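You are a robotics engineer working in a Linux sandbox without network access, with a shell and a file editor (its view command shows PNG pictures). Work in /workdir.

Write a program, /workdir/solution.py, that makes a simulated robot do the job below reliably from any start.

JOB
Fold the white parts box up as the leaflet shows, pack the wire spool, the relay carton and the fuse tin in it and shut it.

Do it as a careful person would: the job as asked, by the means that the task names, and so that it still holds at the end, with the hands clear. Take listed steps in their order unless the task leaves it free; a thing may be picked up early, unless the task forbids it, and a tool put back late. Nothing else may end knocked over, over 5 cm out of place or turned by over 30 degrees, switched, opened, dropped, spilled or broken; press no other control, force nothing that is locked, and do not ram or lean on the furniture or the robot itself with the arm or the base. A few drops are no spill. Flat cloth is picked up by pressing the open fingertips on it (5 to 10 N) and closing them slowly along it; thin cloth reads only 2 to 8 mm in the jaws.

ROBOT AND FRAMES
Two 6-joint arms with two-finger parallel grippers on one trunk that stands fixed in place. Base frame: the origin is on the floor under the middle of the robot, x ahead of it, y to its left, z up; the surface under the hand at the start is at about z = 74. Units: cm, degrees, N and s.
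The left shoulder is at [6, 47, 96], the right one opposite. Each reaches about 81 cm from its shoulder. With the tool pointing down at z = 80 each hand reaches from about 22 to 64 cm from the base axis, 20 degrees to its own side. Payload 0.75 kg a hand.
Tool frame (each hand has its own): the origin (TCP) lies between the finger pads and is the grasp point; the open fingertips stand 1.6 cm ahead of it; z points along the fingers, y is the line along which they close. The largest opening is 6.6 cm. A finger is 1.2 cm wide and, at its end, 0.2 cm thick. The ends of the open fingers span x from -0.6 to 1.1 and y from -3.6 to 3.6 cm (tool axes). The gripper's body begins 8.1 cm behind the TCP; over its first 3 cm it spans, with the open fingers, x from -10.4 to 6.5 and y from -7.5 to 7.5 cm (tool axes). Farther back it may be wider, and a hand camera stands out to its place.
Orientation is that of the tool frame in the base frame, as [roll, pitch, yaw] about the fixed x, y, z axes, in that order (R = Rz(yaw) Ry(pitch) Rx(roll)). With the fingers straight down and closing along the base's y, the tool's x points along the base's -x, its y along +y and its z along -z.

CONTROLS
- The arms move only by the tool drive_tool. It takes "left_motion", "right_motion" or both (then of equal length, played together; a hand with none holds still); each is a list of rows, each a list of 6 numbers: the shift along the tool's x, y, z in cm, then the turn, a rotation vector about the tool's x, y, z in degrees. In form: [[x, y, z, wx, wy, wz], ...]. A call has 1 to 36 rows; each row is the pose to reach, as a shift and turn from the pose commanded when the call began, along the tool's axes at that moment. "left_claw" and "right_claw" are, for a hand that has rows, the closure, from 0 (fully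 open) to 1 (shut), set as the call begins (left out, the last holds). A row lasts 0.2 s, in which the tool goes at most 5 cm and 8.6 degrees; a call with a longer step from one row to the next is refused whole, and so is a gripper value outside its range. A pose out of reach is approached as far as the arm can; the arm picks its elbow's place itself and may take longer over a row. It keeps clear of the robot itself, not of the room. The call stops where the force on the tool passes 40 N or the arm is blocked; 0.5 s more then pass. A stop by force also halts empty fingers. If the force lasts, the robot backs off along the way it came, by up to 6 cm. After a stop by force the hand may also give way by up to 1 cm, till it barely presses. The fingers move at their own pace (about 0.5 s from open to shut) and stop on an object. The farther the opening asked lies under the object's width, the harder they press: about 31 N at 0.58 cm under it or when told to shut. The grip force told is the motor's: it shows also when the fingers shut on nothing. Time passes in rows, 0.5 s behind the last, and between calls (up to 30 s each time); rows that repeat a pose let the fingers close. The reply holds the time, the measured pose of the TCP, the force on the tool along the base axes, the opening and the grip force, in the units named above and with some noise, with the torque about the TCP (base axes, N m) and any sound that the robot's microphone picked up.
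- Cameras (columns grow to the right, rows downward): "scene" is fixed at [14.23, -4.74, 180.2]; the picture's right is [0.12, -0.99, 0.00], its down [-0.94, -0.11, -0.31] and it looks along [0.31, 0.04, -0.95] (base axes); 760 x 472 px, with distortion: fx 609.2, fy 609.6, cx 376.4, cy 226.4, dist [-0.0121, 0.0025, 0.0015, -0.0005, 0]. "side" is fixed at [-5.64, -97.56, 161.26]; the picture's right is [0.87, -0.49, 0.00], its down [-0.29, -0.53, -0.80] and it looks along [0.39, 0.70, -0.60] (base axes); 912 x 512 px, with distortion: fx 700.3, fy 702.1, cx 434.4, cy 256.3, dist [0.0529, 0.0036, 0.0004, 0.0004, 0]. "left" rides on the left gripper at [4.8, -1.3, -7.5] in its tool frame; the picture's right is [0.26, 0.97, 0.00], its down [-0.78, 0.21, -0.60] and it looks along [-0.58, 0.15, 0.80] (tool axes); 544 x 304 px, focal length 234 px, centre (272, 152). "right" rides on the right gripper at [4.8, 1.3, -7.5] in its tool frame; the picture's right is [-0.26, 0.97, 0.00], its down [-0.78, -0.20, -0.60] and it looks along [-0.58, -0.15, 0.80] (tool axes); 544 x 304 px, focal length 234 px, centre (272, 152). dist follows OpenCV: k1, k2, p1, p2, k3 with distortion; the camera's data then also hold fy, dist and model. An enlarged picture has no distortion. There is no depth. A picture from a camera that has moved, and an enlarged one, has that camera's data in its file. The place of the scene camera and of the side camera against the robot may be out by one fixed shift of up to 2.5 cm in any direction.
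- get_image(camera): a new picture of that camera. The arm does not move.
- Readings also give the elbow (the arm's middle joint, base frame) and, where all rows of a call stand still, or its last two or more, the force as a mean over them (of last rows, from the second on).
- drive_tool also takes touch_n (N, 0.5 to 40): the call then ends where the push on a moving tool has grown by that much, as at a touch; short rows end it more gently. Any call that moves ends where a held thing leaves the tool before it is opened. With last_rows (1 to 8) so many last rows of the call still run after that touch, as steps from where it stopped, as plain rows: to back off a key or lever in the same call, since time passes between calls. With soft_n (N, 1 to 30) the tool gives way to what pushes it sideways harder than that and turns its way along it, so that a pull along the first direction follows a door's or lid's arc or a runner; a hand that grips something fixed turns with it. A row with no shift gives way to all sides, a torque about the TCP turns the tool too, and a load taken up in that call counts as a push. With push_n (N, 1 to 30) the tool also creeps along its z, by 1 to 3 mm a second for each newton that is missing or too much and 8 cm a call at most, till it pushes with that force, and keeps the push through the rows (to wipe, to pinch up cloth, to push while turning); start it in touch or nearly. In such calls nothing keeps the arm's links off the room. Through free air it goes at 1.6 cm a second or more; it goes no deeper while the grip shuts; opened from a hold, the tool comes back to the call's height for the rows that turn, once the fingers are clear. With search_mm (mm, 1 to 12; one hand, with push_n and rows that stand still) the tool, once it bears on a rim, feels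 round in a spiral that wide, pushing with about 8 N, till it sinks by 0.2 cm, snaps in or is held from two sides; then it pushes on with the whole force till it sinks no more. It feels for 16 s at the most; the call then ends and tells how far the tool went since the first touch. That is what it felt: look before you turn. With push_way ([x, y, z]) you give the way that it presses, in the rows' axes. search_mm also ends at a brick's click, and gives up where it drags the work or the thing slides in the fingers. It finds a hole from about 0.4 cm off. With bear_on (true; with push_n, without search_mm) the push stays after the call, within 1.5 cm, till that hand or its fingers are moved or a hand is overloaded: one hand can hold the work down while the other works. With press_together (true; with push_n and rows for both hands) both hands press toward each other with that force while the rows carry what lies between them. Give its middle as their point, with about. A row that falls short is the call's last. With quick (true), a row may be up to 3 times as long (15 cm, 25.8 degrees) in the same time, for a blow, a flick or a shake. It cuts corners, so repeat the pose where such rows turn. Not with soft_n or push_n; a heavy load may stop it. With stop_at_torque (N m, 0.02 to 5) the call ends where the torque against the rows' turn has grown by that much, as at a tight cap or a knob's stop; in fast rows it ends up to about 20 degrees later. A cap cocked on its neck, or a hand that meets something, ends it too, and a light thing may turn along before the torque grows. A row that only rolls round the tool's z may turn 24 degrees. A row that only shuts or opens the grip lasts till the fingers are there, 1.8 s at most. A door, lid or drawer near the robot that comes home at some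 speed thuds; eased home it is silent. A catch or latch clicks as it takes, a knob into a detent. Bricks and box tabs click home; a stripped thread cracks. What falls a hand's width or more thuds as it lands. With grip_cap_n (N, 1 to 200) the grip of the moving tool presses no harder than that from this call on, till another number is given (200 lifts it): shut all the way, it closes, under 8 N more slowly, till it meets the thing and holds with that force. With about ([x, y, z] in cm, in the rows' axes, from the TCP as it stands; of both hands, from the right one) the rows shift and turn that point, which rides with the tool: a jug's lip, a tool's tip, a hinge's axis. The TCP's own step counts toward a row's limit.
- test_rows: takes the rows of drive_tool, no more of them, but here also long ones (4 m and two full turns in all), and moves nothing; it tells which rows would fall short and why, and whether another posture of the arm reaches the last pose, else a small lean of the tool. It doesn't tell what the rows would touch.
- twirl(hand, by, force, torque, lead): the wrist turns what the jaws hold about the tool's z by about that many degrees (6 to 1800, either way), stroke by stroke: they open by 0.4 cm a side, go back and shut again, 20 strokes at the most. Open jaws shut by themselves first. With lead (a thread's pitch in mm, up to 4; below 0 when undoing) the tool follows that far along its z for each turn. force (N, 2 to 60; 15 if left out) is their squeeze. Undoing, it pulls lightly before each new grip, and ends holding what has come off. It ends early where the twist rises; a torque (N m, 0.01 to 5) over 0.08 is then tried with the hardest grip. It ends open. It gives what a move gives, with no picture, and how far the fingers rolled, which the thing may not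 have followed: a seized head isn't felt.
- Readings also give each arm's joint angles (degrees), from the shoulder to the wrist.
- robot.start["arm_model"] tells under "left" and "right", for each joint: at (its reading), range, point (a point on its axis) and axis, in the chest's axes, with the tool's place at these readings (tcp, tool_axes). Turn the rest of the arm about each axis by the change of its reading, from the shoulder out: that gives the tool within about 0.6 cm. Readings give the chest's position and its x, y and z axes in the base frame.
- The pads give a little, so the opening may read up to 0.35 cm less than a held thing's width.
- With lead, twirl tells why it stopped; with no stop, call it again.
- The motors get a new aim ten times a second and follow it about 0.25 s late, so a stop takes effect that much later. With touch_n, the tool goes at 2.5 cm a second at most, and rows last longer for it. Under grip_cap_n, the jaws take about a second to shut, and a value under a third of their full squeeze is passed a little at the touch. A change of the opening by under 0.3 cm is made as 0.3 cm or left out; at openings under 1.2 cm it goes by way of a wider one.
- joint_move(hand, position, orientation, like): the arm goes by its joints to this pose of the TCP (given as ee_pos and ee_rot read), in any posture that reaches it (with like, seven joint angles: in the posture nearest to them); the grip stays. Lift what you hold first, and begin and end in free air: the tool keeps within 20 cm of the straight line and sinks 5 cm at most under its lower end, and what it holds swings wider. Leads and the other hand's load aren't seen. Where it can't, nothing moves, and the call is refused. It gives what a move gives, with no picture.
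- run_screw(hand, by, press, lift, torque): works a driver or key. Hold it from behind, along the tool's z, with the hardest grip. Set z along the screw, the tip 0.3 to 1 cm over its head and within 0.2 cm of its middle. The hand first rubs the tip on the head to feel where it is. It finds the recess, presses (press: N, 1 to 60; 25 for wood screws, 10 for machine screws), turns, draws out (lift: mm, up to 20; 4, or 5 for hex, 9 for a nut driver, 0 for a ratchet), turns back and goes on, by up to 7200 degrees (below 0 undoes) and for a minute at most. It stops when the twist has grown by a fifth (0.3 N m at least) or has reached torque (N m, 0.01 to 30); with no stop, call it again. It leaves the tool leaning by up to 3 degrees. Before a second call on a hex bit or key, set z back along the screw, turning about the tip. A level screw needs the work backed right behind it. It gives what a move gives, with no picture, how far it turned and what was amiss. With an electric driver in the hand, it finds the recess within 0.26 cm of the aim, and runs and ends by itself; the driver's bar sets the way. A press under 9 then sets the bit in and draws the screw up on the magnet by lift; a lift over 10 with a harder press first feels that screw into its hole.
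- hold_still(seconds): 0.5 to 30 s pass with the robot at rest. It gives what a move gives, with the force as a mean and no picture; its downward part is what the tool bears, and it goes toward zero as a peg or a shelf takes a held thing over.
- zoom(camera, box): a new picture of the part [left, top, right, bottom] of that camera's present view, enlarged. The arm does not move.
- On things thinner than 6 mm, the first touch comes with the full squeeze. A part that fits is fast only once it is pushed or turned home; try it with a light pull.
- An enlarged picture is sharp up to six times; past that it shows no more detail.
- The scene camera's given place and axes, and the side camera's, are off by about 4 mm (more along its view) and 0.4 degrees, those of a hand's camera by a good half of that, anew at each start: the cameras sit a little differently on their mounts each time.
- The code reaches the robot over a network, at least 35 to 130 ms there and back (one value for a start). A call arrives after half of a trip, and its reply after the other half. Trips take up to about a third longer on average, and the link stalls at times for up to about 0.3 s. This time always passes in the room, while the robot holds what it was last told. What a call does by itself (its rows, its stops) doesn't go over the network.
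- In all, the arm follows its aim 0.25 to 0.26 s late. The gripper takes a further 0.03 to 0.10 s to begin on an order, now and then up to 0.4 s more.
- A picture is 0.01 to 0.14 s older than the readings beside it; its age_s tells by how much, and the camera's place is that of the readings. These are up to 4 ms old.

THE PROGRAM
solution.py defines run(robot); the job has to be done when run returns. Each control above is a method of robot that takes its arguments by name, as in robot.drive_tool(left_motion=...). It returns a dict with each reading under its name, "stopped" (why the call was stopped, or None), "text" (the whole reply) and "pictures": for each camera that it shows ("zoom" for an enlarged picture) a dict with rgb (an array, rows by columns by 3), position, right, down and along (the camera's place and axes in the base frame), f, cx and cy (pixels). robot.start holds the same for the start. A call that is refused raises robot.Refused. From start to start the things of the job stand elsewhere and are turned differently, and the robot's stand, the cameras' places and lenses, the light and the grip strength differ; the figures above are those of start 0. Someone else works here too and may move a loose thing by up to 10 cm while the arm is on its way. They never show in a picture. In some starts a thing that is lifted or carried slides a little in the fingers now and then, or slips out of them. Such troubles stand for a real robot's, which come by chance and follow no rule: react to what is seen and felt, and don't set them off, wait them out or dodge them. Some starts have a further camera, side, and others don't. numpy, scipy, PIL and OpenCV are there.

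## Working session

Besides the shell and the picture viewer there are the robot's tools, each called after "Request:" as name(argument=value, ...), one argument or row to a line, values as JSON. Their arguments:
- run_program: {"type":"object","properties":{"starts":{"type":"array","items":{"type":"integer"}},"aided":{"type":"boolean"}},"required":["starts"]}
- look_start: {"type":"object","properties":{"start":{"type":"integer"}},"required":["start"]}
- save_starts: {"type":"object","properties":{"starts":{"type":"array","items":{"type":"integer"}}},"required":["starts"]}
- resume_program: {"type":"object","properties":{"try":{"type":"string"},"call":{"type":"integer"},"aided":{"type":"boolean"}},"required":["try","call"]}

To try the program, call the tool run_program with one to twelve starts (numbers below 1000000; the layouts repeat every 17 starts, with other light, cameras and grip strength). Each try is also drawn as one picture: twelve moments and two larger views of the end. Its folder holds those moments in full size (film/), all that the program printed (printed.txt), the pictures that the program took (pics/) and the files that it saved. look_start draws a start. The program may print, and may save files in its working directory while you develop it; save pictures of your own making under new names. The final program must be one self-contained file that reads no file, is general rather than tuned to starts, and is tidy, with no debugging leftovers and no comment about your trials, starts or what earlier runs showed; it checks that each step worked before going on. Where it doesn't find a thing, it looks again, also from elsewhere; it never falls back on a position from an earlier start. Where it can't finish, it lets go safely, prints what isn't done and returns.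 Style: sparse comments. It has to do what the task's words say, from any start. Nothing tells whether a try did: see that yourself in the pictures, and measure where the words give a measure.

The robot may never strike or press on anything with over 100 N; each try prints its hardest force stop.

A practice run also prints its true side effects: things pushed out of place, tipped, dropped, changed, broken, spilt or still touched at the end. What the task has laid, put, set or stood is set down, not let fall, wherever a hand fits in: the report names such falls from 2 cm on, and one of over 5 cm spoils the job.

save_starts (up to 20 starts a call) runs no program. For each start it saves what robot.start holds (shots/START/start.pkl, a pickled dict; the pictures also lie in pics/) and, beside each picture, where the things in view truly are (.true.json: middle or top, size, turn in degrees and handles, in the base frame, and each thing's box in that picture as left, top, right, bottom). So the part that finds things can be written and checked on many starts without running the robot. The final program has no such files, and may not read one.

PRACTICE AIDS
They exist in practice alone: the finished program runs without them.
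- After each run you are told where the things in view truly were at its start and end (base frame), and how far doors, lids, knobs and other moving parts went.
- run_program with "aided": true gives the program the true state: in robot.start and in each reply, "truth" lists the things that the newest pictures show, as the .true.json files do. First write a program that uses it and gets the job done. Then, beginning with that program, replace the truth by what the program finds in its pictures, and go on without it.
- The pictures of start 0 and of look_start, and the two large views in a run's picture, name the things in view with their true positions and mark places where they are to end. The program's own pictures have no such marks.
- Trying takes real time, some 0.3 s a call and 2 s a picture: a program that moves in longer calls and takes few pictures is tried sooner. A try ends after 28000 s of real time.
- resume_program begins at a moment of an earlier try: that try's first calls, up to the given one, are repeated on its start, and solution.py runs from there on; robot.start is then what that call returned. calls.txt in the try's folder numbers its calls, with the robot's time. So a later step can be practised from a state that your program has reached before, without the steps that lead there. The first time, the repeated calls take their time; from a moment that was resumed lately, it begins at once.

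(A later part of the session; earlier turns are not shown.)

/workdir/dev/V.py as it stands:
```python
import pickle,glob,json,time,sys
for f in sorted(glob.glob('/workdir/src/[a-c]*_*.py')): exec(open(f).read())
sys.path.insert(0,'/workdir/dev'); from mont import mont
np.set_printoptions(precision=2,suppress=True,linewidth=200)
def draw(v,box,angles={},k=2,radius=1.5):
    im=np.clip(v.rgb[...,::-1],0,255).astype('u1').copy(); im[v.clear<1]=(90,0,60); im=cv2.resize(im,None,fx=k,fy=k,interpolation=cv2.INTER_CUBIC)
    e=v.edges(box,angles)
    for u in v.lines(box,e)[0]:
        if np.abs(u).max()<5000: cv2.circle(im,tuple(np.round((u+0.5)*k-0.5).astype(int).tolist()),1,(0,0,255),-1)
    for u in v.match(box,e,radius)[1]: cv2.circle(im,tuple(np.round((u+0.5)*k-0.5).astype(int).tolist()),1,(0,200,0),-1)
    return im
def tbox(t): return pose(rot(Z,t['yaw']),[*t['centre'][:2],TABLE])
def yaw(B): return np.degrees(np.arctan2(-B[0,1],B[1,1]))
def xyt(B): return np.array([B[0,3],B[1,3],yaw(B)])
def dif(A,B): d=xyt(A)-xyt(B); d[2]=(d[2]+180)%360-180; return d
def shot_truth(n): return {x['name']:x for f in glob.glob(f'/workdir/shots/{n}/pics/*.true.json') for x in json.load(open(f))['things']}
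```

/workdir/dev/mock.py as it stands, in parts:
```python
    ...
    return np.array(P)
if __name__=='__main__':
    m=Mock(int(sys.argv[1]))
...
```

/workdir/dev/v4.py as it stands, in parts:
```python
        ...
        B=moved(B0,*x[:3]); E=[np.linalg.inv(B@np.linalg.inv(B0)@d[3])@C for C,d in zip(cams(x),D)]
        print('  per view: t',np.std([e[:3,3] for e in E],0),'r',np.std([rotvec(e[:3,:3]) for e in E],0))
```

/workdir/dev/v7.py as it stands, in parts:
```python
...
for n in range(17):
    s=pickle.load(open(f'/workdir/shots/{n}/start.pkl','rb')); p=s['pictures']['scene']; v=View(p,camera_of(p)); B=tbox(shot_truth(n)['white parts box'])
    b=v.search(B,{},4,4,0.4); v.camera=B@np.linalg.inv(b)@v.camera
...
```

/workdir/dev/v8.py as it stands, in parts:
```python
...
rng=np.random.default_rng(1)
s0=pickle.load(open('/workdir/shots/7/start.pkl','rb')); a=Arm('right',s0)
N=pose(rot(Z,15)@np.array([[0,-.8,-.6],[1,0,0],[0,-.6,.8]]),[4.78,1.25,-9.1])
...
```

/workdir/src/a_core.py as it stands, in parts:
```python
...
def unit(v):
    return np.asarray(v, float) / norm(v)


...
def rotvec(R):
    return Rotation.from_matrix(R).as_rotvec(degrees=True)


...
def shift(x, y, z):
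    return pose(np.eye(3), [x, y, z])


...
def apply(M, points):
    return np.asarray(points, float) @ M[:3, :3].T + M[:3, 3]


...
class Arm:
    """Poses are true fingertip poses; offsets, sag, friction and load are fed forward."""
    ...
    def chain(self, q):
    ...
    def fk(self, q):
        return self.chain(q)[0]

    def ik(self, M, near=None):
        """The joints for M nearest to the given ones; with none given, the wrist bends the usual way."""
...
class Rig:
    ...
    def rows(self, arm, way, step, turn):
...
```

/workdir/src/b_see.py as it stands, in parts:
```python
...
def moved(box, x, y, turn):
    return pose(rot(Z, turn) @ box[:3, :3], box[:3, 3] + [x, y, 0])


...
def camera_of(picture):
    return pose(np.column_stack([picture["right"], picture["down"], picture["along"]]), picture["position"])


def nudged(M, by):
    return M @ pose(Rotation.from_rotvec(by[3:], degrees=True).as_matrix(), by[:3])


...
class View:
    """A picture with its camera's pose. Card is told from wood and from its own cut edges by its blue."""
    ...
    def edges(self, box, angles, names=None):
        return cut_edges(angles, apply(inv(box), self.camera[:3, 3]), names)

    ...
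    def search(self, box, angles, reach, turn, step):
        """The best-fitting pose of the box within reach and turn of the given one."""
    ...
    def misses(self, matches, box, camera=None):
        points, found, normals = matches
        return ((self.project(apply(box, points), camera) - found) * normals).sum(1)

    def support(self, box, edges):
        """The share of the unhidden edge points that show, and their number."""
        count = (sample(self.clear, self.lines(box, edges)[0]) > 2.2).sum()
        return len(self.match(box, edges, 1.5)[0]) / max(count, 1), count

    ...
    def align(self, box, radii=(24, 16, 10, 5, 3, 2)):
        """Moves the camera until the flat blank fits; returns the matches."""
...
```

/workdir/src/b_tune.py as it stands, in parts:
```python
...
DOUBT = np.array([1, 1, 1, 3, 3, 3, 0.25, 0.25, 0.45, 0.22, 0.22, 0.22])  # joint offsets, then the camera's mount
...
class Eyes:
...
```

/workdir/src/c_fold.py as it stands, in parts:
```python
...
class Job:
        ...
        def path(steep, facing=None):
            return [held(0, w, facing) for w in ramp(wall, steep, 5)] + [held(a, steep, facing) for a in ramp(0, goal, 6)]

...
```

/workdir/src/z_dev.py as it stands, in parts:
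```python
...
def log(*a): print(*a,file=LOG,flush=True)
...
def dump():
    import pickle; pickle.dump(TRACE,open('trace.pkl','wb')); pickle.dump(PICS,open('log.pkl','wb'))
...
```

Request:
run_program(
  starts=[7,2,6,13],
  aided=true,
)

```text
start 7: the program ran to its end; ended at 125 s after 63 calls; force stops 0; side effects: none; picture: runs/051_start7/film.png
truly, at the start (base frame, cm): white parts box middle [46.0, -1.4, 74.1], turned 172.0 degrees; wire spool middle [38.2, 43.4, 74.9], turned 162.0 degrees; white parts box inside top [45.9, -1.6, 74.3], turned 172.0 degrees; relay carton middle [58.8, -34.5, 74.9], turned 71.0 degrees; fuse tin middle [65.6, -20.0, 74.8], turned 46.0 degrees; white parts box right front ear middle [36.2, 10.3, 74.1], turned to -0.0 degrees (shut 90.0, open 0.0); white parts box right lid wing middle [32.9, -20.2, 74.1], turned to 0.0 degrees (shut 90.0, open 0.0); white parts box lid middle [43.1, -21.4, 74.1], turned to 0.0 degrees (shut 90.0, open 0.0); white parts box right side middle [34.8, 0.2, 74.1], turned to -0.0 degrees (shut 90.0, open 0.0); white parts box lid flap middle [41.8, -30.6, 74.1], turned to 0.0 degrees (shut 90.0, open 0.0); white parts box wall top middle [47.9, 11.7, 74.1], turned to -0.0 degrees (shut 90.0, open 0.0); white parts box front wall middle [47.4, 8.8, 74.1], turned to -0.0 degrees (shut 90.0, open 0.0); white parts box right back ear middle [33.3, -10.0, 74.1], turned to 0.0 degrees (shut 90.0, open 0.0); white parts box inner wall middle [48.3, 14.7, 74.1], turned to -0.0 degrees (shut 90.0, open 0.0); white parts box back wall middle [44.5, -11.7, 74.1], turned to -0.0 degrees (shut 90.0, open 0.0); white parts box left lid wing middle [53.2, -23.1, 74.1], turned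 to 0.0 degrees (shut 90.0, open 0.0)
truly, at the end (base frame, cm): white parts box middle [46.0, -1.4, 74.1], turned 172.0 degrees; wire spool middle [38.2, 43.4, 74.9], turned 162.0 degrees; white parts box inside top [45.9, -1.6, 74.3], turned 172.0 degrees; relay carton middle [58.8, -34.5, 74.9], turned 71.0 degrees; fuse tin middle [65.6, -20.0, 74.8], turned 46.0 degrees; white parts box left back ear middle [55.7, -13.2, 74.1], turned to 0.0 degrees (shut 90.0, open 0.0); white parts box left lid wing middle [53.2, -23.1, 74.1], turned to 0.0 degrees (shut 90.0, open 0.0); white parts box left side middle [57.2, -3.1, 74.1], turned to -0.0 degrees (shut 90.0, open 0.0); white parts box lid middle [43.1, -21.4, 74.1], turned to 0.0 degrees (shut 90.0, open 0.0); white parts box back wall middle [44.5, -11.7, 74.1], turned to -0.0 degrees (shut 90.0, open 0.0); white parts box lid flap middle [41.8, -30.6, 74.1], turned to 0.0 degrees (shut 90.0, open 0.0); white parts box left front ear middle [58.6, 7.1, 74.1], turned to -0.0 degrees (shut 90.0, open 0.0); white parts box inner wall middle [48.3, 14.7, 74.1], turned to -0.0 degrees (shut 90.0, open 0.0); white parts box right lid wing middle [32.9, -20.2, 74.1], turned to 0.0 degrees (shut 90.0, open 0.0); white parts box right back ear middle [33.3, -10.0, 74.1], turned to 0.0 degrees (shut 90.0, open 0.0); white parts box right front ear middle [36.2, 10.3, 74.1], turned to -0.0 degrees (shut 90.0, open 0.0)
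truly, parts that move: white parts box right front ear turns from 90 (shut) to 0 (open) degrees: -0 at the start, -0 to -0 on the way, -0 at the end; white parts box right lid wing turns from 90 (shut) to 0 (open) degrees: 0 at the start, 0 to 0 on the way, 0 at the end; white parts box lid turns from 90 (shut) to 0 (open) degrees: 0 at the start, 0 to 0 on the way, 0 at the end; white parts box right side turns from 90 (shut) to 0 (open) degrees: -0 at the start, -0 to -0 on the way, -0 at the end; white parts box lid flap turns from 90 (shut) to 0 (open) degrees: 0 at the start, 0 to 0 on the way, 0 at the end; white parts box wall top turns from 90 (shut) to 0 (open) degrees: -0 at the start, -0 to -0 on the way, -0 at the end; white parts box front wall turns from 90 (shut) to 0 (open) degrees: -0 at the start, -0 to -0 on the way, -0 at the end; white parts box right back ear turns from 90 (shut) to 0 (open) degrees: 0 at the start, 0 to 0 on the way, 0 at the end

start 2: the program ran to its end; ended at 127 s after 63 calls; force stops 0; side effects: none; picture: runs/051_start2/film.png
truly, at the start (base frame, cm): white parts box middle [38.8, -8.7, 74.1], turned 14.0 degrees; wire spool middle [36.4, 41.0, 74.9], turned 26.0 degrees; white parts box inside top [38.8, -8.5, 74.3], turned 14.0 degrees; relay carton middle [58.1, -28.0, 74.9], turned -153.0 degrees; fuse tin middle [38.9, -44.9, 74.8], turned -76.0 degrees; white parts box back wall middle [36.4, 1.4, 74.1], turned to -0.0 degrees (shut 90.0, open 0.0); white parts box lid middle [34.0, 10.9, 74.1], turned to 0.0 degrees (shut 90.0, open 0.0); white parts box left back ear middle [25.4, -1.4, 74.1], turned to 0.0 degrees (shut 90.0, open 0.0); white parts box left lid wing middle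 [24.0, 8.8, 74.1], turned to 0.0 degrees (shut 90.0, open 0.0); white parts box right back ear middle [47.4, 4.0, 74.1], turned to 0.0 degrees (shut 90.0, open 0.0); white parts box right lid wing middle [43.9, 13.6, 74.1], turned to 0.0 degrees (shut 90.0, open 0.0); white parts box lid flap middle [31.8, 19.9, 74.1], turned to 0.0 degrees (shut 90.0, open 0.0); white parts box left side middle [27.8, -11.4, 74.1], turned to -0.0 degrees (shut 90.0, open 0.0); white parts box right side middle [49.8, -6.0, 74.1], turned to -0.0 degrees (shut 90.0, open 0.0); white parts box inner wall middle [42.7, -24.5, 74.1], turned to -0.0 degrees (shut 90.0, open 0.0); white parts box wall top middle [42.0, -21.6, 74.1], turned to -0.0 degrees (shut 90.0, open 0.0)
truly, at the end (base frame, cm): white parts box middle [38.8, -8.7, 74.1], turned 14.0 degrees; wire spool middle [36.4, 41.0, 74.9], turned 26.0 degrees; white parts box inside top [38.8, -8.5, 74.3], turned 14.0 degrees; relay carton middle [58.1, -28.0, 74.9], turned -153.0 degrees; fuse tin middle [38.9, -44.9, 74.8], turned -76.0 degrees; white parts box inner wall middle [42.7, -24.5, 74.1], turned to -0.0 degrees (shut 90.0, open 0.0); white parts box lid flap middle [31.8, 19.9, 74.1], turned to 0.0 degrees (shut 90.0, open 0.0); white parts box wall top middle [42.0, -21.6, 74.1], turned to -0.0 degrees (shut 90.0, open 0.0); white parts box left front ear middle [30.3, -21.3, 74.1], turned to -0.0 degrees (shut 90.0, open 0.0); white parts box front wall middle [41.3, -18.7, 74.1], turned to -0.0 degrees (shut 90.0, open 0.0); white parts box right lid wing middle [43.9, 13.6, 74.1], turned to 0.0 degrees (shut 90.0, open 0.0); white parts box lid middle [34.0, 10.9, 74.1], turned to 0.0 degrees (shut 90.0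, open 0.0); white parts box right front ear middle [52.2, -15.9, 74.1], turned to -0.0 degrees (shut 90.0, open 0.0); white parts box left lid wing middle [24.0, 8.8, 74.1], turned to 0.0 degrees (shut 90.0, open 0.0); white parts box left side middle [27.8, -11.4, 74.1], turned to -0.0 degrees (shut 90.0, open 0.0); white parts box right back ear middle [47.4, 4.0, 74.1], turned to 0.0 degrees (shut 90.0, open 0.0)
truly, parts that move: white parts box back wall turns from 90 (shut) to 0 (open) degrees: -0 at the start, -0 to -0 on the way, -0 at the end; white parts box lid turns from 90 (shut) to 0 (open) degrees: 0 at the start, 0 to 0 on the way, 0 at the end; white parts box left back ear turns from 90 (shut) to 0 (open) degrees: 0 at the start, 0 to 0 on the way, 0 at the end; white parts box left lid wing turns from 90 (shut) to 0 (open) degrees: 0 at the start, 0 to 0 on the way, 0 at the end; white parts box right back ear turns from 90 (shut) to 0 (open) degrees: 0 at the start, 0 to 0 on the way, 0 at the end; white parts box right lid wing turns from 90 (shut) to 0 (open) degrees: 0 at the start, 0 to 0 on the way, 0 at the end; white parts box lid flap turns from 90 (shut) to 0 (open) degrees: 0 at the start, 0 to 0 on the way, 0 at the end; white parts box left side turns from 90 (shut) to 0 (open) degrees: -0 at the start, -0 to -0 on the way, -0 at the end

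start 6: the program ran to its end; ended at 117 s after 63 calls; force stops 0; side effects: none; picture: runs/051_start6/film.png
truly, at the start (base frame, cm): white parts box middle [41.3, 2.3, 74.1], turned -164.0 degrees; wire spool middle [48.2, 32.7, 74.9], turned 70.0 degrees; white parts box inside top [41.4, 2.2, 74.3], turned -164.0 degrees; relay carton middle [33.4, -30.1, 74.9], turned -161.0 degrees; fuse tin middle [32.7, -38.5, 74.8], turned -175.0 degrees; white parts box front wall middle [38.5, 12.3, 74.1], turned to -0.0 degrees (shut 90.0, open 0.0); white parts box wall top middle [37.7, 15.1, 74.1], turned to -0.0 degrees (shut 90.0, open 0.0); white parts box right front ear middle [27.6, 9.1, 74.1], turned to -0.0 degrees (shut 90.0, open 0.0); white parts box inner wall middle [36.9, 18.0, 74.1], turned to -0.0 degrees (shut 90.0, open 0.0); white parts box right side middle [30.4, -0.7, 74.1], turned to -0.0 degrees (shut 90.0, open 0.0); white parts box left front ear middle [49.4, 15.3, 74.1], turned to -0.0 degrees (shut 90.0, open 0.0); white parts box right back ear middle [33.2, -10.6, 74.1], turned to 0.0 degrees (shut 90.0, open 0.0); white parts box right lid wing middle [37.0, -20.1, 74.1], turned to 0.0 degrees (shut 90.0, open 0.0); white parts box left side middle [52.2, 5.4, 74.1], turned to -0.0 degrees (shut 90.0, open 0.0); white parts box back wall middle [44.1, -7.6, 74.1], turned to -0.0 degrees (shut 90.0, open 0.0); white parts box lid middle [46.8, -17.0, 74.1], turned to 0.0 degrees (shut 90.0, open 0.0)
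truly, at the end (base frame, cm): white parts box middle [41.3, 2.3, 74.1], turned -164.0 degrees; wire spool middle [48.2, 32.7, 74.9], turned 70.0 degrees; white parts box inside top [41.4, 2.2, 74.3], turned -164.0 degrees; relay carton middle [33.4, -30.1, 74.9], turned -161.0 degrees; fuse tin middle [32.7, -38.5, 74.8], turned -175.0 degrees; white parts box left front ear middle [49.4, 15.3, 74.1], turned to -0.0 degrees (shut 90.0, open 0.0); white parts box inner wall middle [36.9, 18.0, 74.1], turned to -0.0 degrees (shut 90.0, open 0.0); white parts box right lid wing middle [37.0, -20.1, 74.1], turned to 0.0 degrees (shut 90.0, open 0.0); white parts box wall top middle [37.7, 15.1, 74.1], turned to -0.0 degrees (shut 90.0, open 0.0); white parts box lid flap middle [49.3, -26.0, 74.1], turned to 0.0 degrees (shut 90.0, open 0.0); white parts box front wall middle [38.5, 12.3, 74.1], turned to -0.0 degrees (shut 90.0, open 0.0); white parts box lid middle [46.8, -17.0, 74.1], turned to 0.0 degrees (shut 90.0, open 0.0); white parts box left side middle [52.2, 5.4, 74.1], turned to -0.0 degrees (shut 90.0, open 0.0); white parts box right back ear middle [33.2, -10.6, 74.1], turned to 0.0 degrees (shut 90.0, open 0.0); white parts box right front ear middle [27.6, 9.1, 74.1], turned to -0.0 degrees (shut 90.0, open 0.0); parts box leaflet middle [77.1, 13.2, 87.3], turned -74.0 degrees
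truly, parts that move: white parts box front wall turns from 90 (shut) to 0 (open) degrees: -0 at the start, -0 to -0 on the way, -0 at the end; white parts box wall top turns from 90 (shut) to 0 (open) degrees: -0 at the start, -0 to -0 on the way, -0 at the end; white parts box right front ear turns from 90 (shut) to 0 (open) degrees: -0 at the start, -0 to -0 on the way, -0 at the end; white parts box inner wall turns from 90 (shut) to 0 (open) degrees: -0 at the start, -0 to -0 on the way, -0 at the end; white parts box right side turns from 90 (shut) to 0 (open) degrees: -0 at the start, -0 to -0 on the way, -0 at the end; white parts box left front ear turns from 90 (shut) to 0 (open) degrees: -0 at the start, -0 to -0 on the way, -0 at the end; white parts box right back ear turns from 90 (shut) to 0 (open) degrees: 0 at the start, 0 to 0 on the way, 0 at the end; white parts box right lid wing turns from 90 (shut) to 0 (open) degrees: 0 at the start, 0 to 0 on the way, 0 at the end

start 13: the program ran to its end; ended at 119 s after 63 calls; force stops 0; side effects: none; picture: runs/051_start13/film.png
truly, at the start (base frame, cm): white parts box middle [47.3, 9.4, 74.1], turned 171.0 degrees; wire spool middle [34.9, 31.3, 74.9], turned 156.0 degrees; white parts box inside top [47.3, 9.2, 74.3], turned 171.0 degrees; relay carton middle [43.9, -31.9, 74.9], turned 57.0 degrees; fuse tin middle [29.6, -38.1, 74.8], turned -82.0 degrees; white parts box right side middle [36.1, 11.2, 74.1], turned to -0.0 degrees (shut 90.0, open 0.0); white parts box lid flap middle [42.7, -19.7, 74.1], turned to 0.0 degrees (shut 90.0, open 0.0); white parts box right back ear middle [34.5, 1.0, 74.1], turned to 0.0 degrees (shut 90.0, open 0.0); white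 parts box right lid wing middle [34.0, -9.2, 74.1], turned to 0.0 degrees (shut 90.0, open 0.0); white parts box right front ear middle [37.7, 21.3, 74.1], turned to -0.0 degrees (shut 90.0, open 0.0); white parts box lid middle [44.1, -10.5, 74.1], turned to 0.0 degrees (shut 90.0, open 0.0); white parts box back wall middle [45.7, -0.8, 74.1], turned to -0.0 degrees (shut 90.0, open 0.0); white parts box front wall middle [48.9, 19.6, 74.1], turned to -0.0 degrees (shut 90.0, open 0.0); white parts box left lid wing middle [54.2, -12.4, 74.1], turned to 0.0 degrees (shut 90.0, open 0.0); white parts box wall top middle [49.4, 22.5, 74.1], turned to -0.0 degrees (shut 90.0, open 0.0); white parts box inner wall middle [49.9, 25.5, 74.1], turned to -0.0 degrees (shut 90.0, open 0.0)
truly, at the end (base frame, cm): white parts box middle [47.3, 9.4, 74.1], turned 171.0 degrees; wire spool middle [34.9, 31.3, 74.9], turned 156.0 degrees; white parts box inside top [47.3, 9.2, 74.3], turned 171.0 degrees; relay carton middle [43.9, -31.9, 74.9], turned 57.0 degrees; fuse tin middle [29.6, -38.1, 74.8], turned -82.0 degrees; white parts box right front ear middle [37.7, 21.3, 74.1], turned to -0.0 degrees (shut 90.0, open 0.0); white parts box inner wall middle [49.9, 25.5, 74.1], turned to -0.0 degrees (shut 90.0, open 0.0); white parts box wall top middle [49.4, 22.5, 74.1], turned to -0.0 degrees (shut 90.0, open 0.0); white parts box front wall middle [48.9, 19.6, 74.1], turned to -0.0 degrees (shut 90.0, open 0.0); white parts box right side middle [36.1, 11.2, 74.1], turned to -0.0 degrees (shut 90.0, open 0.0); white parts box lid flap middle [42.7, -19.7, 74.1], turned to 0.0 degrees (shut 90.0, open 0.0); white parts box right lid wing middle [34.0, -9.2, 74.1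], turned to 0.0 degrees (shut 90.0, open 0.0); white parts box left front ear middle [60.1, 17.7, 74.1], turned to -0.0 degrees (shut 90.0, open 0.0); white parts box right back ear middle [34.5, 1.0, 74.1], turned to 0.0 degrees (shut 90.0, open 0.0); white parts box lid middle [44.1, -10.5, 74.1], turned to 0.0 degrees (shut 90.0, open 0.0); white parts box left side middle [58.5, 7.6, 74.1], turned to -0.0 degrees (shut 90.0, open 0.0)
truly, parts that move: white parts box right side turns from 90 (shut) to 0 (open) degrees: -0 at the start, -0 to -0 on the way, -0 at the end; white parts box lid flap turns from 90 (shut) to 0 (open) degrees: 0 at the start, 0 to 0 on the way, 0 at the end; white parts box right back ear turns from 90 (shut) to 0 (open) degrees: 0 at the start, 0 to 0 on the way, 0 at the end; white parts box right lid wing turns from 90 (shut) to 0 (open) degrees: 0 at the start, 0 to 0 on the way, 0 at the end; white parts box right front ear turns from 90 (shut) to 0 (open) degrees: -0 at the start, -0 to -0 on the way, -0 at the end; white parts box lid turns from 90 (shut) to 0 (open) degrees: 0 at the start, 0 to 0 on the way, 0 at the end; white parts box back wall turns from 90 (shut) to 0 (open) degrees: -0 at the start, -0 to -0 on the way, -0 at the end; white parts box front wall turns from 90 (shut) to 0 (open) degrees: -0 at the start, -0 to -0 on the way, -0 at the end
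```

```bash
cd /workdir; for d in runs/051*; do echo $d; cut -c1-200 $d/out.txt; done
```

```text
runs/051_start13
views [326, 200, 190, 235, 212, None, 293, 141, 245, 215, 242, 262] moved [-0.  0.]
box [48.03  9.23] 171.1 true [47.3, 9.4, 74.1] 171.0 miss 0.35 t 6.1
left [-1.69 -0.01 -0.25  4.14 -0.97 -6.41] [ 0.14  0.08  0.48  0.29 -0.18 -0.24]
right [ 0.24  0.09 -0.08 -1.64 -1.6  -1.03] [0.32 0.14 0.27 0.01 0.08 0.4 ]
scene [ 0.38  0.34 -0.18] [0.39 0.21 0.18]
wire spool [34.9 31.3 74.9] [34.9, 31.3, 74.9]
relay carton [ 43.9 -31.9  74.9] [43.9, -31.9, 74.9]
fuse tin [ 29.6 -38.1  74.8] [29.6, -38.1, 74.8]
runs/051_start2
views [276, 150, 275, 184, 146, 252, 319, 236, 219, 161, 119, 265] moved [ 0. -0.]
box [40.   -9.06] 13.8 true [38.8, -8.7, 74.1] 14.0 miss 0.33 t 4.2
left [-1.02 -0.19 -0.39  3.53 -2.51 -0.02] [ 0.15  0.47  0.15  0.12  0.17 -0.1 ]
right [ 0.41  0.35 -0.22 -2.28 -2.65  0.07] [ 0.51 -0.21 -0.13 -0.01 -0.34  0.21]
scene [ 2.92 -0.1  -0.53] [-0.41  0.57 -0.22]
wire spool [36.4 41.  74.9] [36.4, 41.0, 74.9]
relay carton [ 58.1 -28.   74.9] [58.1, -28.0, 74.9]
fuse tin [ 38.9 -44.9  74.8] [38.9, -44.9, 74.8]
runs/051_start6
views [323, 174, 227, 185, 259, 283, 305, 154, 224, None, 184, 258] moved [-0.  0.]
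box [41.7   2.56] -163.8 true [41.3, 2.3, 74.1] -164.0 miss 0.39 t 4.6
left [-1.04 -0.32  0.17  1.47  0.22 -2.12] [ 0.02  0.27 -0.13  0.05  0.18 -0.31]
right [-1.16 -0.32  0.49  3.44 -1.69  1.38] [ 0.06 -0.24  0.06  0.1  -0.24  0.05]
scene [1.64 0.29 0.48] [0.16 0.13 0.48]
wire spool [48.2 32.7 74.9] [48.2, 32.7, 74.9]
relay carton [ 33.4 -30.1  74.9] [33.4, -30.1, 74.9]
fuse tin [ 32.7 -38.5  74.8] [32.7, -38.5, 74.8]
runs/051_start7
views [295, 116, 215, 244, 228, 285, 277, 187, 214, 200, 223, 204] moved [ 0. -0.]
box [45.87 -1.59] 171.5 true [46.0, -1.4, 74.1] 172.0 miss 0.34 t 3.4
left [ 0.04  0.22 -0.04  0.78 -0.59 -2.72] [-0.   -0.09  0.66 -0.    0.4  -0.09]
right [-0.98  0.13 -0.26  2.09  1.42 -1.03] [-0.1  -0.03 -0.57 -0.01 -0.07  0.23]
scene [-0.39 -1.53  0.03] [ 0.02  0.   -0.04]
wire spool [38.2 43.4 74.9] [38.2, 43.4, 74.9]
relay carton [ 58.8 -34.5  74.9] [58.8, -34.5, 74.9]
fuse tin [ 65.6 -20.   74.8] [65.6, -20.0, 74.8]
```

```bash
cd /workdir/dev && cat >> V.py <<'E'
class Replay:
    """serves a run's logged pictures in order"""
    def __init__(s,run):
        s.dir=glob.glob(f'/workdir/runs/{run}*')[0]; s.P=pickle.load(open(s.dir+'/log.pkl','rb')); n=int(s.dir.split('start')[-1])
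        s.start=pickle.load(open(f'/workdir/shots/{n%17}/start.pkl','rb')); s.i=0
E
cat > v9.py <<'E'
from V import *
for n in (2,13,6,7):
    R=Replay(f'051_start{n}'); rig=Rig(R); eyes=Eyes(rig); B=tbox(shot_truth(n)['white parts box']); print(n,R.start['chest position'],R.start['chest axes'],[eyes.mounts[a][:3,3] for a in rig.arms])
    print('  arm model',R.start['arm_model']['left'][0] if isinstance(R.start['arm_model']['left'],list) else str(R.start['arm_model']['left'])[:200])
    S=[]
    for p in R.P[1:13]:
        a=rig.arms[p['cam']=='right']; q=a.ik(camera_of(p['pic'])@inv(eyes.mounts[a]),p['arms'][a.name]['joints'])
        v=View(p['pic'],camera_of(p['pic'])); v.camera=B@inv(v.search(B,{},7,8,0.8))@v.camera; m=v.align(B); sup=v.support(B,v.edges(B,{}))
        if sup[0]>0.6: S.append((a,q,v,m))
        else: print('bad',sup,len(m[0])); cv2.imwrite(f'/workdir/v/bad{n}.png',draw(v,B))
    for free in (0,1):
        def cams(x):
            for a,q,v,m in S:
                y=x[3:].reshape(2,18)[rig.arms.index(a)]; T=shift(*a.shoulder)
                yield T@nudged(np.eye(4),y[12:]*free)@inv(T)@a.fk(q+y[:6])@nudged(eyes.mounts[a],y[6:12])
        def res(x):
            b=moved(B,*x[:3]*(1-free))
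            return np.r_[np.concatenate([v.misses(m,b,C) for C,(a,q,v,m) in zip(cams(x),S)]),x[:3]*.05,x[3:]/np.tile(np.r_[DOUBT,2,2,2,1,1,.01],2)*1.5]
        x=least_squares(res,np.zeros(39)).x; f=least_squares(res,x,loss='cauchy',f_scale=0.9); x=f.x
        print('  free',free,np.abs(f.fun[:-39]).mean().round(3),x[:3]); print('    ',x[3:21]); print('    ',x[21:])
        b=moved(B,*x[:3]*(1-free)); E=[inv(b@inv(B)@s[2].camera)@C for C,s in zip(cams(x),S)]
        print('     per view: t',np.std([e[:3,3] for e in E],0),'r',np.std([rotvec(e[:3,:3]) for e in E],0))
E
python3 v9.py
```

```text
2 [-0.01, 0.0, 95.99] [[1.0, 0.0, 0.0], [0.0, 1.0, 0.0], [0.0, 0.0, 1.0]] [array([ 4.95, -1.22, -9.02]), array([ 4.73,  1.23, -9.08])]
  arm model {'at': [55.67, 34.35, 0.0, 54.34, -0.01, 92.64, 55.29], 'range': [[-175.0, 175.0], [-104.0, 70.0], [0.0, 0.0], [2.0, 178.0], [-175.0, 175.0], [-105.0, 126.0], [-175.0, 175.0]], 'point': [[6.0, 47.0, -
bad (np.float64(0.4403292181069959), np.int64(243)) 117
  free 0 0.319 [ 1.19 -0.3  -0.21]
     [-1.06 -0.23 -0.29  3.54 -2.52  0.02  0.23  0.45  0.12  0.1   0.03  0.02  0.   -0.    0.   -0.    0.    0.  ]
     [ 0.44  0.25 -0.14 -2.27 -2.7   0.44  0.39 -0.19 -0.07  0.05 -0.02 -0.01  0.    0.    0.    0.    0.    0.  ]
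     per view: t [0.14 0.18 0.09] r [0.28 0.18 0.21]
  free 1 0.252 [0. 0. 0.]
     [-1.36 -0.71 -0.16  3.51 -2.47 -0.04  0.24  0.42  0.27  0.08  0.09  0.04 -1.26  0.23  0.04 -0.12  0.66  0.  ]
     [ 0.71  0.   -0.1  -2.27 -2.64  0.47  0.42 -0.19 -0.06  0.03 -0.04 -0.03 -0.91  0.14  0.07 -0.07  0.32  0.  ]
     per view: t [0.06 0.06 0.05] r [0.08 0.07 0.07]
13 [-0.01, -0.0, 96.0] [[1.0, 0.0, 0.0], [0.0, 1.0, 0.0], [0.0, 0.0, 1.0]] [array([ 4.78, -1.39, -9.14]), array([ 4.76,  1.37, -9.13])]
  arm model {'at': [52.42, 19.53, 0.0, 74.61, 0.04, 87.18, 52.13], 'range': [[-175.0, 175.0], [-104.0, 70.0], [0.0, 0.0], [2.0, 178.0], [-175.0, 175.0], [-105.0, 126.0], [-175.0, 175.0]], 'point': [[6.0, 47.0, -4
  free 0 0.315 [ 0.72 -0.16  0.08]
     [-1.69 -0.03 -0.26  4.13 -0.94 -6.19 -0.03 -0.05  0.51  0.13 -0.1  -0.05  0.    0.   -0.    0.    0.   -0.  ]
     [ 0.26  0.13 -0.12 -1.64 -1.58 -0.6   0.42  0.15  0.26  0.02  0.17  0.04  0.    0.    0.    0.    0.    0.  ]
     per view: t [0.1  0.13 0.04] r [0.17 0.13 0.11]
  free 1 0.249 [0. 0. 0.]
     [-1.39 -0.06 -0.28  4.14 -0.96 -6.08 -0.07 -0.04  0.57  0.16 -0.1  -0.04 -0.5   0.48  0.05 -0.05  0.11  0.  ]
     [ 0.47 -0.18 -0.04 -1.59 -1.57 -0.36  0.43  0.15  0.34 -0.01  0.23  0.04 -0.58 -0.02 -0.06 -0.1   0.1   0.  ]
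     per view: t [0.05 0.05 0.04] r [0.06 0.08 0.05]
6 [0.0, 0.0, 95.99] [[1.0, 0.0, 0.0], [0.0, 1.0, 0.0], [0.0, 0.0, 1.0]] [array([ 4.82, -1.35, -9.16]), array([ 4.7 ,  1.32, -9.09])]
  arm model {'at': [52.4, 19.41, 0.0, 71.59, 0.02, 90.26, 52.17], 'range': [[-175.0, 175.0], [-104.0, 70.0], [0.0, 0.0], [2.0, 178.0], [-175.0, 175.0], [-105.0, 126.0], [-175.0, 175.0]], 'point': [[6.0, 47.0, -4.
bad (np.float64(0.4751131221719457), np.int64(221)) 108
  free 0 0.37 [0.34 0.29 0.23]
     [-1.02 -0.18  0.09  1.45  0.25 -1.66 -0.11  0.16 -0.23 -0.17  0.11  0.09  0.    0.   -0.   -0.   -0.   -0.  ]
     [-1.09 -0.29  0.46  3.45 -1.67  1.62  0.05 -0.19  0.04  0.13 -0.11 -0.05  0.    0.    0.    0.    0.    0.  ]
     per view: t [0.16 0.22 0.08] r [0.32 0.25 0.19]
  free 1 0.231 [0. 0. 0.]
     [-0.68 -0.48  0.14  1.45  0.29 -1.66 -0.08  0.22 -0.15 -0.05  0.08  0.07  0.03  0.05 -0.02 -0.15  0.42  0.  ]
     [-0.74 -0.23  0.37  3.43 -1.85  2.19  0.13 -0.24  0.24  0.08 -0.01 -0.01 -0.24 -0.69  0.12  0.04 -0.03 -0.  ]
     per view: t [0.09 0.07 0.08] r [0.06 0.14 0.04]
7 [-0.0, 0.0, 96.0] [[1.0, 0.0, 0.0], [0.0, 1.0, 0.0], [0.0, 0.0, 1.0]] [array([ 4.73, -1.13, -9.13]), array([ 4.81,  1.18, -9.09])]
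  arm model {'at': [51.19, 13.58, 0.0, 81.56, 0.1, 86.19, 51.04], 'range': [[-175.0, 175.0], [-104.0, 70.0], [0.0, 0.0], [2.0, 178.0], [-175.0, 175.0], [-105.0, 126.0], [-175.0, 175.0]], 'point': [[6.0, 47.0, -4.
  free 0 0.329 [-0.05 -0.23 -0.56]
     [-0.02  0.17 -0.05  0.79 -0.59 -2.57  0.15  0.06  0.73  0.23  0.1   0.05 -0.   -0.    0.    0.    0.   -0.  ]
     [-1.07  0.04 -0.2   2.09  1.4  -0.88 -0.18 -0.05 -0.52  0.01  0.11  0.06  0.    0.    0.    0.    0.    0.  ]
     per view: t [0.12 0.17 0.04] r [0.27 0.16 0.18]
  free 1 0.243 [0. 0. 0.]
     [-0.44  0.54 -0.13  0.8  -0.72 -2.35  0.18 -0.03  0.77  0.11 -0.01 -0.01 -0.49 -0.09  0.1   0.09 -0.45  0.  ]
     [-0.53  0.02 -0.24  2.08  1.44 -0.94 -0.19 -0.03 -0.54  0.03  0.12  0.06  0.55 -0.22  0.    0.13  0.22 -0.  ]
     per view: t [0.05 0.09 0.06] r [0.11 0.07 0.07]
```

```bash
cd /workdir/dev && ls /tmp/004*.pkl; cat > v10.py <<'E'
from V import *
import os
if not os.path.exists('/tmp/poses.pkl'):
    D={}
    for n in (2,13,6,7):
        R=Replay(f'051_start{n}'); rig=Rig(R); eyes=Eyes(rig); B=tbox(shot_truth(n)['white parts box']); S=[]
        for p in R.P[1:13]:
            a=rig.arms[p['cam']=='right']; q=a.ik(camera_of(p['pic'])@inv(eyes.mounts[a]),p['arms'][a.name]['joints'])
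            v=View(p['pic'],camera_of(p['pic'])); v.camera=B@inv(v.search(B,{},7,8,0.8))@v.camera; m=v.align(B)
            if v.support(B,v.edges(B,{}))[0]>0.6: S.append((a.name,q,eyes.mounts[a],v.camera,m,v.f,v.centre))
        D[n]=S
    for n in (3,7):
        R=Replay(f'051_start7'); R.start=pickle.load(open(f'/workdir/shots/{n}/start.pkl','rb')); rig=Rig(R); eyes=Eyes(rig)
        for h,q,mount,C,m,f,c in pickle.load(open(f'/tmp/004_start{n}.pkl','rb')):
            a=rig.arms[h=='right']; D.setdefault(n,[]).append((h,a.ik(a.fk(q)@mount@inv(eyes.mounts[a]),q),eyes.mounts[a],C,m,f,c))
    pickle.dump(D,open('/tmp/poses.pkl','wb'))
D=pickle.load(open('/tmp/poses.pkl','rb'))
s0=pickle.load(open('/workdir/shots/7/start.pkl','rb')); A={h:Arm(h,s0) for h in ('left','right')}
def grav(a,q):
    M,p,axes=a.chain(q); masses=[((p[1]+p[2])/2,0.9,1),((p[2]+p[3])/2,0.8,2),(p[3]+M[:3,2]*4,0.25,4),(apply(M,[-2.5,0,-13.6]),0.6,5)]
    return np.array([sum(np.cross(c-p[j],-0.0981*m*Z)@axes[j] for c,m,k in masses if k>=j) for j in range(6)])
def twist(p,w,v,C):
    """camera-frame motion for rotation w (deg) about p plus shift v"""
    return np.r_[C[:3,:3].T@(np.cross(np.radians(w),C[:3,3]-p)+v),C[:3,:3].T@w]
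O=np.zeros(3)
def cols(a,q,C):
    M,p,ax=a.chain(q); g=grav(a,q); J=[twist(p[j],ax[j],O,C) for j in range(6)]
    return dict(off=(J,[1,1,1,3,3,3]),mount=(list(np.eye(6)),[.3,.3,.5,.25,.25,.25]),
      shift=([twist(O,O,e,C) for e in np.eye(3)],[.5]*3),tilt=([twist(p[0],e,O,C) for e in (X,Y)],[.4]*2),
      scale=([J[j]*np.radians(q[j]-[45,25,90,0,60,0][j]) for j in range(6)],[.6]*6),
      ecc=([J[j]*f(q[j]) for j in range(6) for f in (sin,cos)],[.5]*12),
      flex=([J[j]*(g[j]) for j in range(1,6)],[.05,.07,.3,.3,.3]),
      length=([twist(O,O,unit(p[2]-p[1]),C),twist(O,O,unit(p[3]-p[2]),C),twist(O,O,M[:3,2],C)],[.2]*3))
def evidence(names,noise,show=False):
    tot=0
    for n,S in D.items():
        B=tbox(shot_truth(n)['white parts box']); rows=[];y=[];cov=[]
        for h,q,mount,C,m,f,c in S:
            a=A[h]; C0=a.fk(q)@mount; K=cols(a,q,C0); H=np.array([v*s for k in names for v,s in zip(*K[k])]).T
            E=inv(C0)@C; W=apply(B,m[0])
            def pr(C): d=(W-C[:3,3])@C[:3,:3]; return ((f*d[:,:2]/d[:,2:])*m[2]).sum(1)
            key=(n,h,tuple(q))
            if key not in CACHE:
                J=np.column_stack([(pr(nudged(C,e*1e-3))-pr(C))/1e-3 for e in np.eye(6)]); CACHE[key]=inv(J.T@J)
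            q1=q+OFFS.get((n,h),np.zeros(6)); C1=a.fk(q1)@mount; E=inv(C1)@C; K1=cols(a,q1,C1); H=np.array([v*s for k in names for v,s in zip(*K1[k])]).T
            y.append(np.r_[E[:3,3],rotvec(E[:3,:3])]+np.array(K1['off'][0]).T@(q1-q))
            Hb=np.array([twist(O,O,X*.04,C0),twist(O,O,Y*.04,C0),twist(B[:3,3],Z*.3,O,C0)]).T
            rows.append(np.hstack([Hb,H*(h=='left'),H*(h=='right')])); Jq=np.array(K1['off'][0]).T
            cov.append(CACHE[key]*noise[0]**2+Jq@Jq.T*noise[1]**2+np.diag([.01]*3+[.01]*3)**2)
        from scipy.linalg import block_diag
        H=np.vstack(rows); y=np.concatenate(y); N=block_diag(*cov); Sg=H@H.T+N; al=np.linalg.solve(Sg,y); x=H.T@al
        tot+=0.5*(y@al+np.linalg.slogdet(Sg)[1]); sd=np.array([s for k in names for s in K[k][1]]); xs=x[3:].reshape(2,-1)*sd
        for h,v in zip(A,xs): OFFS[(n,h)]=v[:6]
        if show:
            r=(y-H@x).reshape(-1,6); print(n,len(S),r.std(0))
            for v in xs: print('    ',v[12:])
    return round(tot,1)
CACHE={};OFFS={}
if __name__=='__main__':
    base=['off','mount']; evidence(base,(1,.05)); evidence(base,(1,.05))
    for extra in ([],['shift'],['tilt'],['shift','tilt'],['scale'],['ecc'],['flex'],['length'],['scale','flex'],['ecc','flex'],['shift','tilt','flex'],['shift','tilt','scale'],['shift','tilt','length'],['shift','tilt','scale','flex','length']):
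        print(extra,[evidence(base+extra,nz) for nz in ((.6,.01),(1,.01),(1,.04),(1,.1))])
E
time python3 v10.py
```

```text
/tmp/004_start3.pkl
/tmp/004_start7.pklTraceback (most recent call last):
  File "/workdir/dev/v10.py", line 60, in <module>
    base=['off','mount']; evidence(base,(1,.05)); evidence(base,(1,.05))
                          ~~~~~~~~^^^^^^^^^^^^^^
  File "/workdir/dev/v10.py", line 39, in evidence
    a=A[h]; C0=a.fk(q)@mount; K=cols(a,q,C0); H=np.array([v*s for k in names for v,s in zip(*K[k])]).T
               ~~~~^^^
  File "<string>", line 144, in fk
  File "<string>", line 131, in chain
TypeError: unsupported operand type(s) for *: 'NoneType' and 'int'

real	0m8.528s
user	0m8.523s
sys	0m0.146s
```

```bash
cd /workdir/dev && sed -i "s/^D=pickle.load(open('\/tmp\/poses.pkl','rb'))/D={n:[s for s in S if s[1] is not None] for n,S in pickle.load(open('\/tmp\/poses.pkl','rb')).items()}/" v10.py && time python3 v10.py
```

```text
[] [np.float64(1123.9), np.float64(306.8), np.float64(-504.6), np.float64(-622.6)]
['shift'] [np.float64(257.9), np.float64(-268.3), np.float64(-855.4), np.float64(-827.8)]
['tilt'] [np.float64(237.6), np.float64(-142.1), np.float64(-693.4), np.float64(-670.5)]
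['shift', 'tilt'] [np.float64(-381.6), np.float64(-559.9), np.float64(-976.5), np.float64(-857.9)]
['scale'] [np.float64(663.0), np.float64(7.4), np.float64(-555.6), np.float64(-604.4)]
['ecc'] [np.float64(246.7), np.float64(-246.5), np.float64(-606.5), np.float64(-611.1)]
['flex'] [np.float64(855.1), np.float64(132.7), np.float64(-562.7), np.float64(-633.7)]
['length'] [np.float64(697.1), np.float64(59.7), np.float64(-688.6), np.float64(-741.8)]
['scale', 'flex'] [np.float64(359.3), np.float64(-150.9), np.float64(-576.8), np.float64(-607.4)]
['ecc', 'flex'] [np.float64(178.5), np.float64(-264.6), np.float64(-608.9), np.float64(-610.6)]
['shift', 'tilt', 'flex'] [np.float64(-386.1), np.float64(-554.8), np.float64(-957.0), np.float64(-846.7)]
['shift', 'tilt', 'scale'] [np.float64(-353.2), np.float64(-511.3), np.float64(-870.5), np.float64(-769.5)]
['shift', 'tilt', 'length'] [np.float64(-397.4), np.float64(-552.6), np.float64(-968.2), np.float64(-848.2)]
['shift', 'tilt', 'scale', 'flex', 'length'] [np.float64(-595.3), np.float64(-660.5), np.float64(-871.7), np.float64(-760.8)]
real	0m19.879s
user	0m30.736s
sys	0m0.187s
```

```bash
cd /workdir/dev && cat > /tmp/t.py <<'E'
import sys; sys.path.insert(0,'/workdir/dev')
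from v10 import *
base=['off','mount']; evidence(base,(1,.05)); evidence(base,(1,.05))
evidence(base+['shift','tilt'],(1,.04)); print(evidence(base+['shift','tilt'],(1,.04),True))
print([[evidence(base+['shift','tilt'],(a,b)) for a in (.5,.7,1,1.4)] for b in (.03,.04,.055)])
E
python3 /tmp/t.py
```

```text
2 11 [0.05 0.04 0.03 0.05 0.04 0.06]
     [-0.92  0.39 -0.1  -0.06  0.62]
     [-0.98  0.21  0.1  -0.17  0.28]
13 12 [0.05 0.04 0.03 0.06 0.05 0.04]
     [-0.37  0.53  0.03 -0.01  0.14]
     [-0.64  0.04 -0.06 -0.04  0.04]
6 11 [0.08 0.06 0.08 0.06 0.12 0.04]
     [ 0.01  0.09  0.04 -0.12  0.46]
     [-0.21 -0.66  0.08  0.08 -0.12]
7 43 [0.05 0.08 0.06 0.13 0.06 0.06]
     [-0.2  -0.01  0.05  0.11 -0.49]
     [ 0.42 -0.07  0.06  0.1   0.17]
3 31 [0.08 0.06 0.08 0.17 0.11 0.07]
     [-0.22 -0.05 -0.11  0.2  -0.25]
     [-0.08 -0.09  0.08 -0.   -0.34]
-976.4
[[np.float64(-954.9), np.float64(-977.2), np.float64(-958.0), np.float64(-907.9)], [np.float64(-994.8), np.float64(-1004.0), np.float64(-976.4), np.float64(-921.4)], [np.float64(-992.1), np.float64(-992.8), np.float64(-961.2), np.float64(-906.1)]]
```

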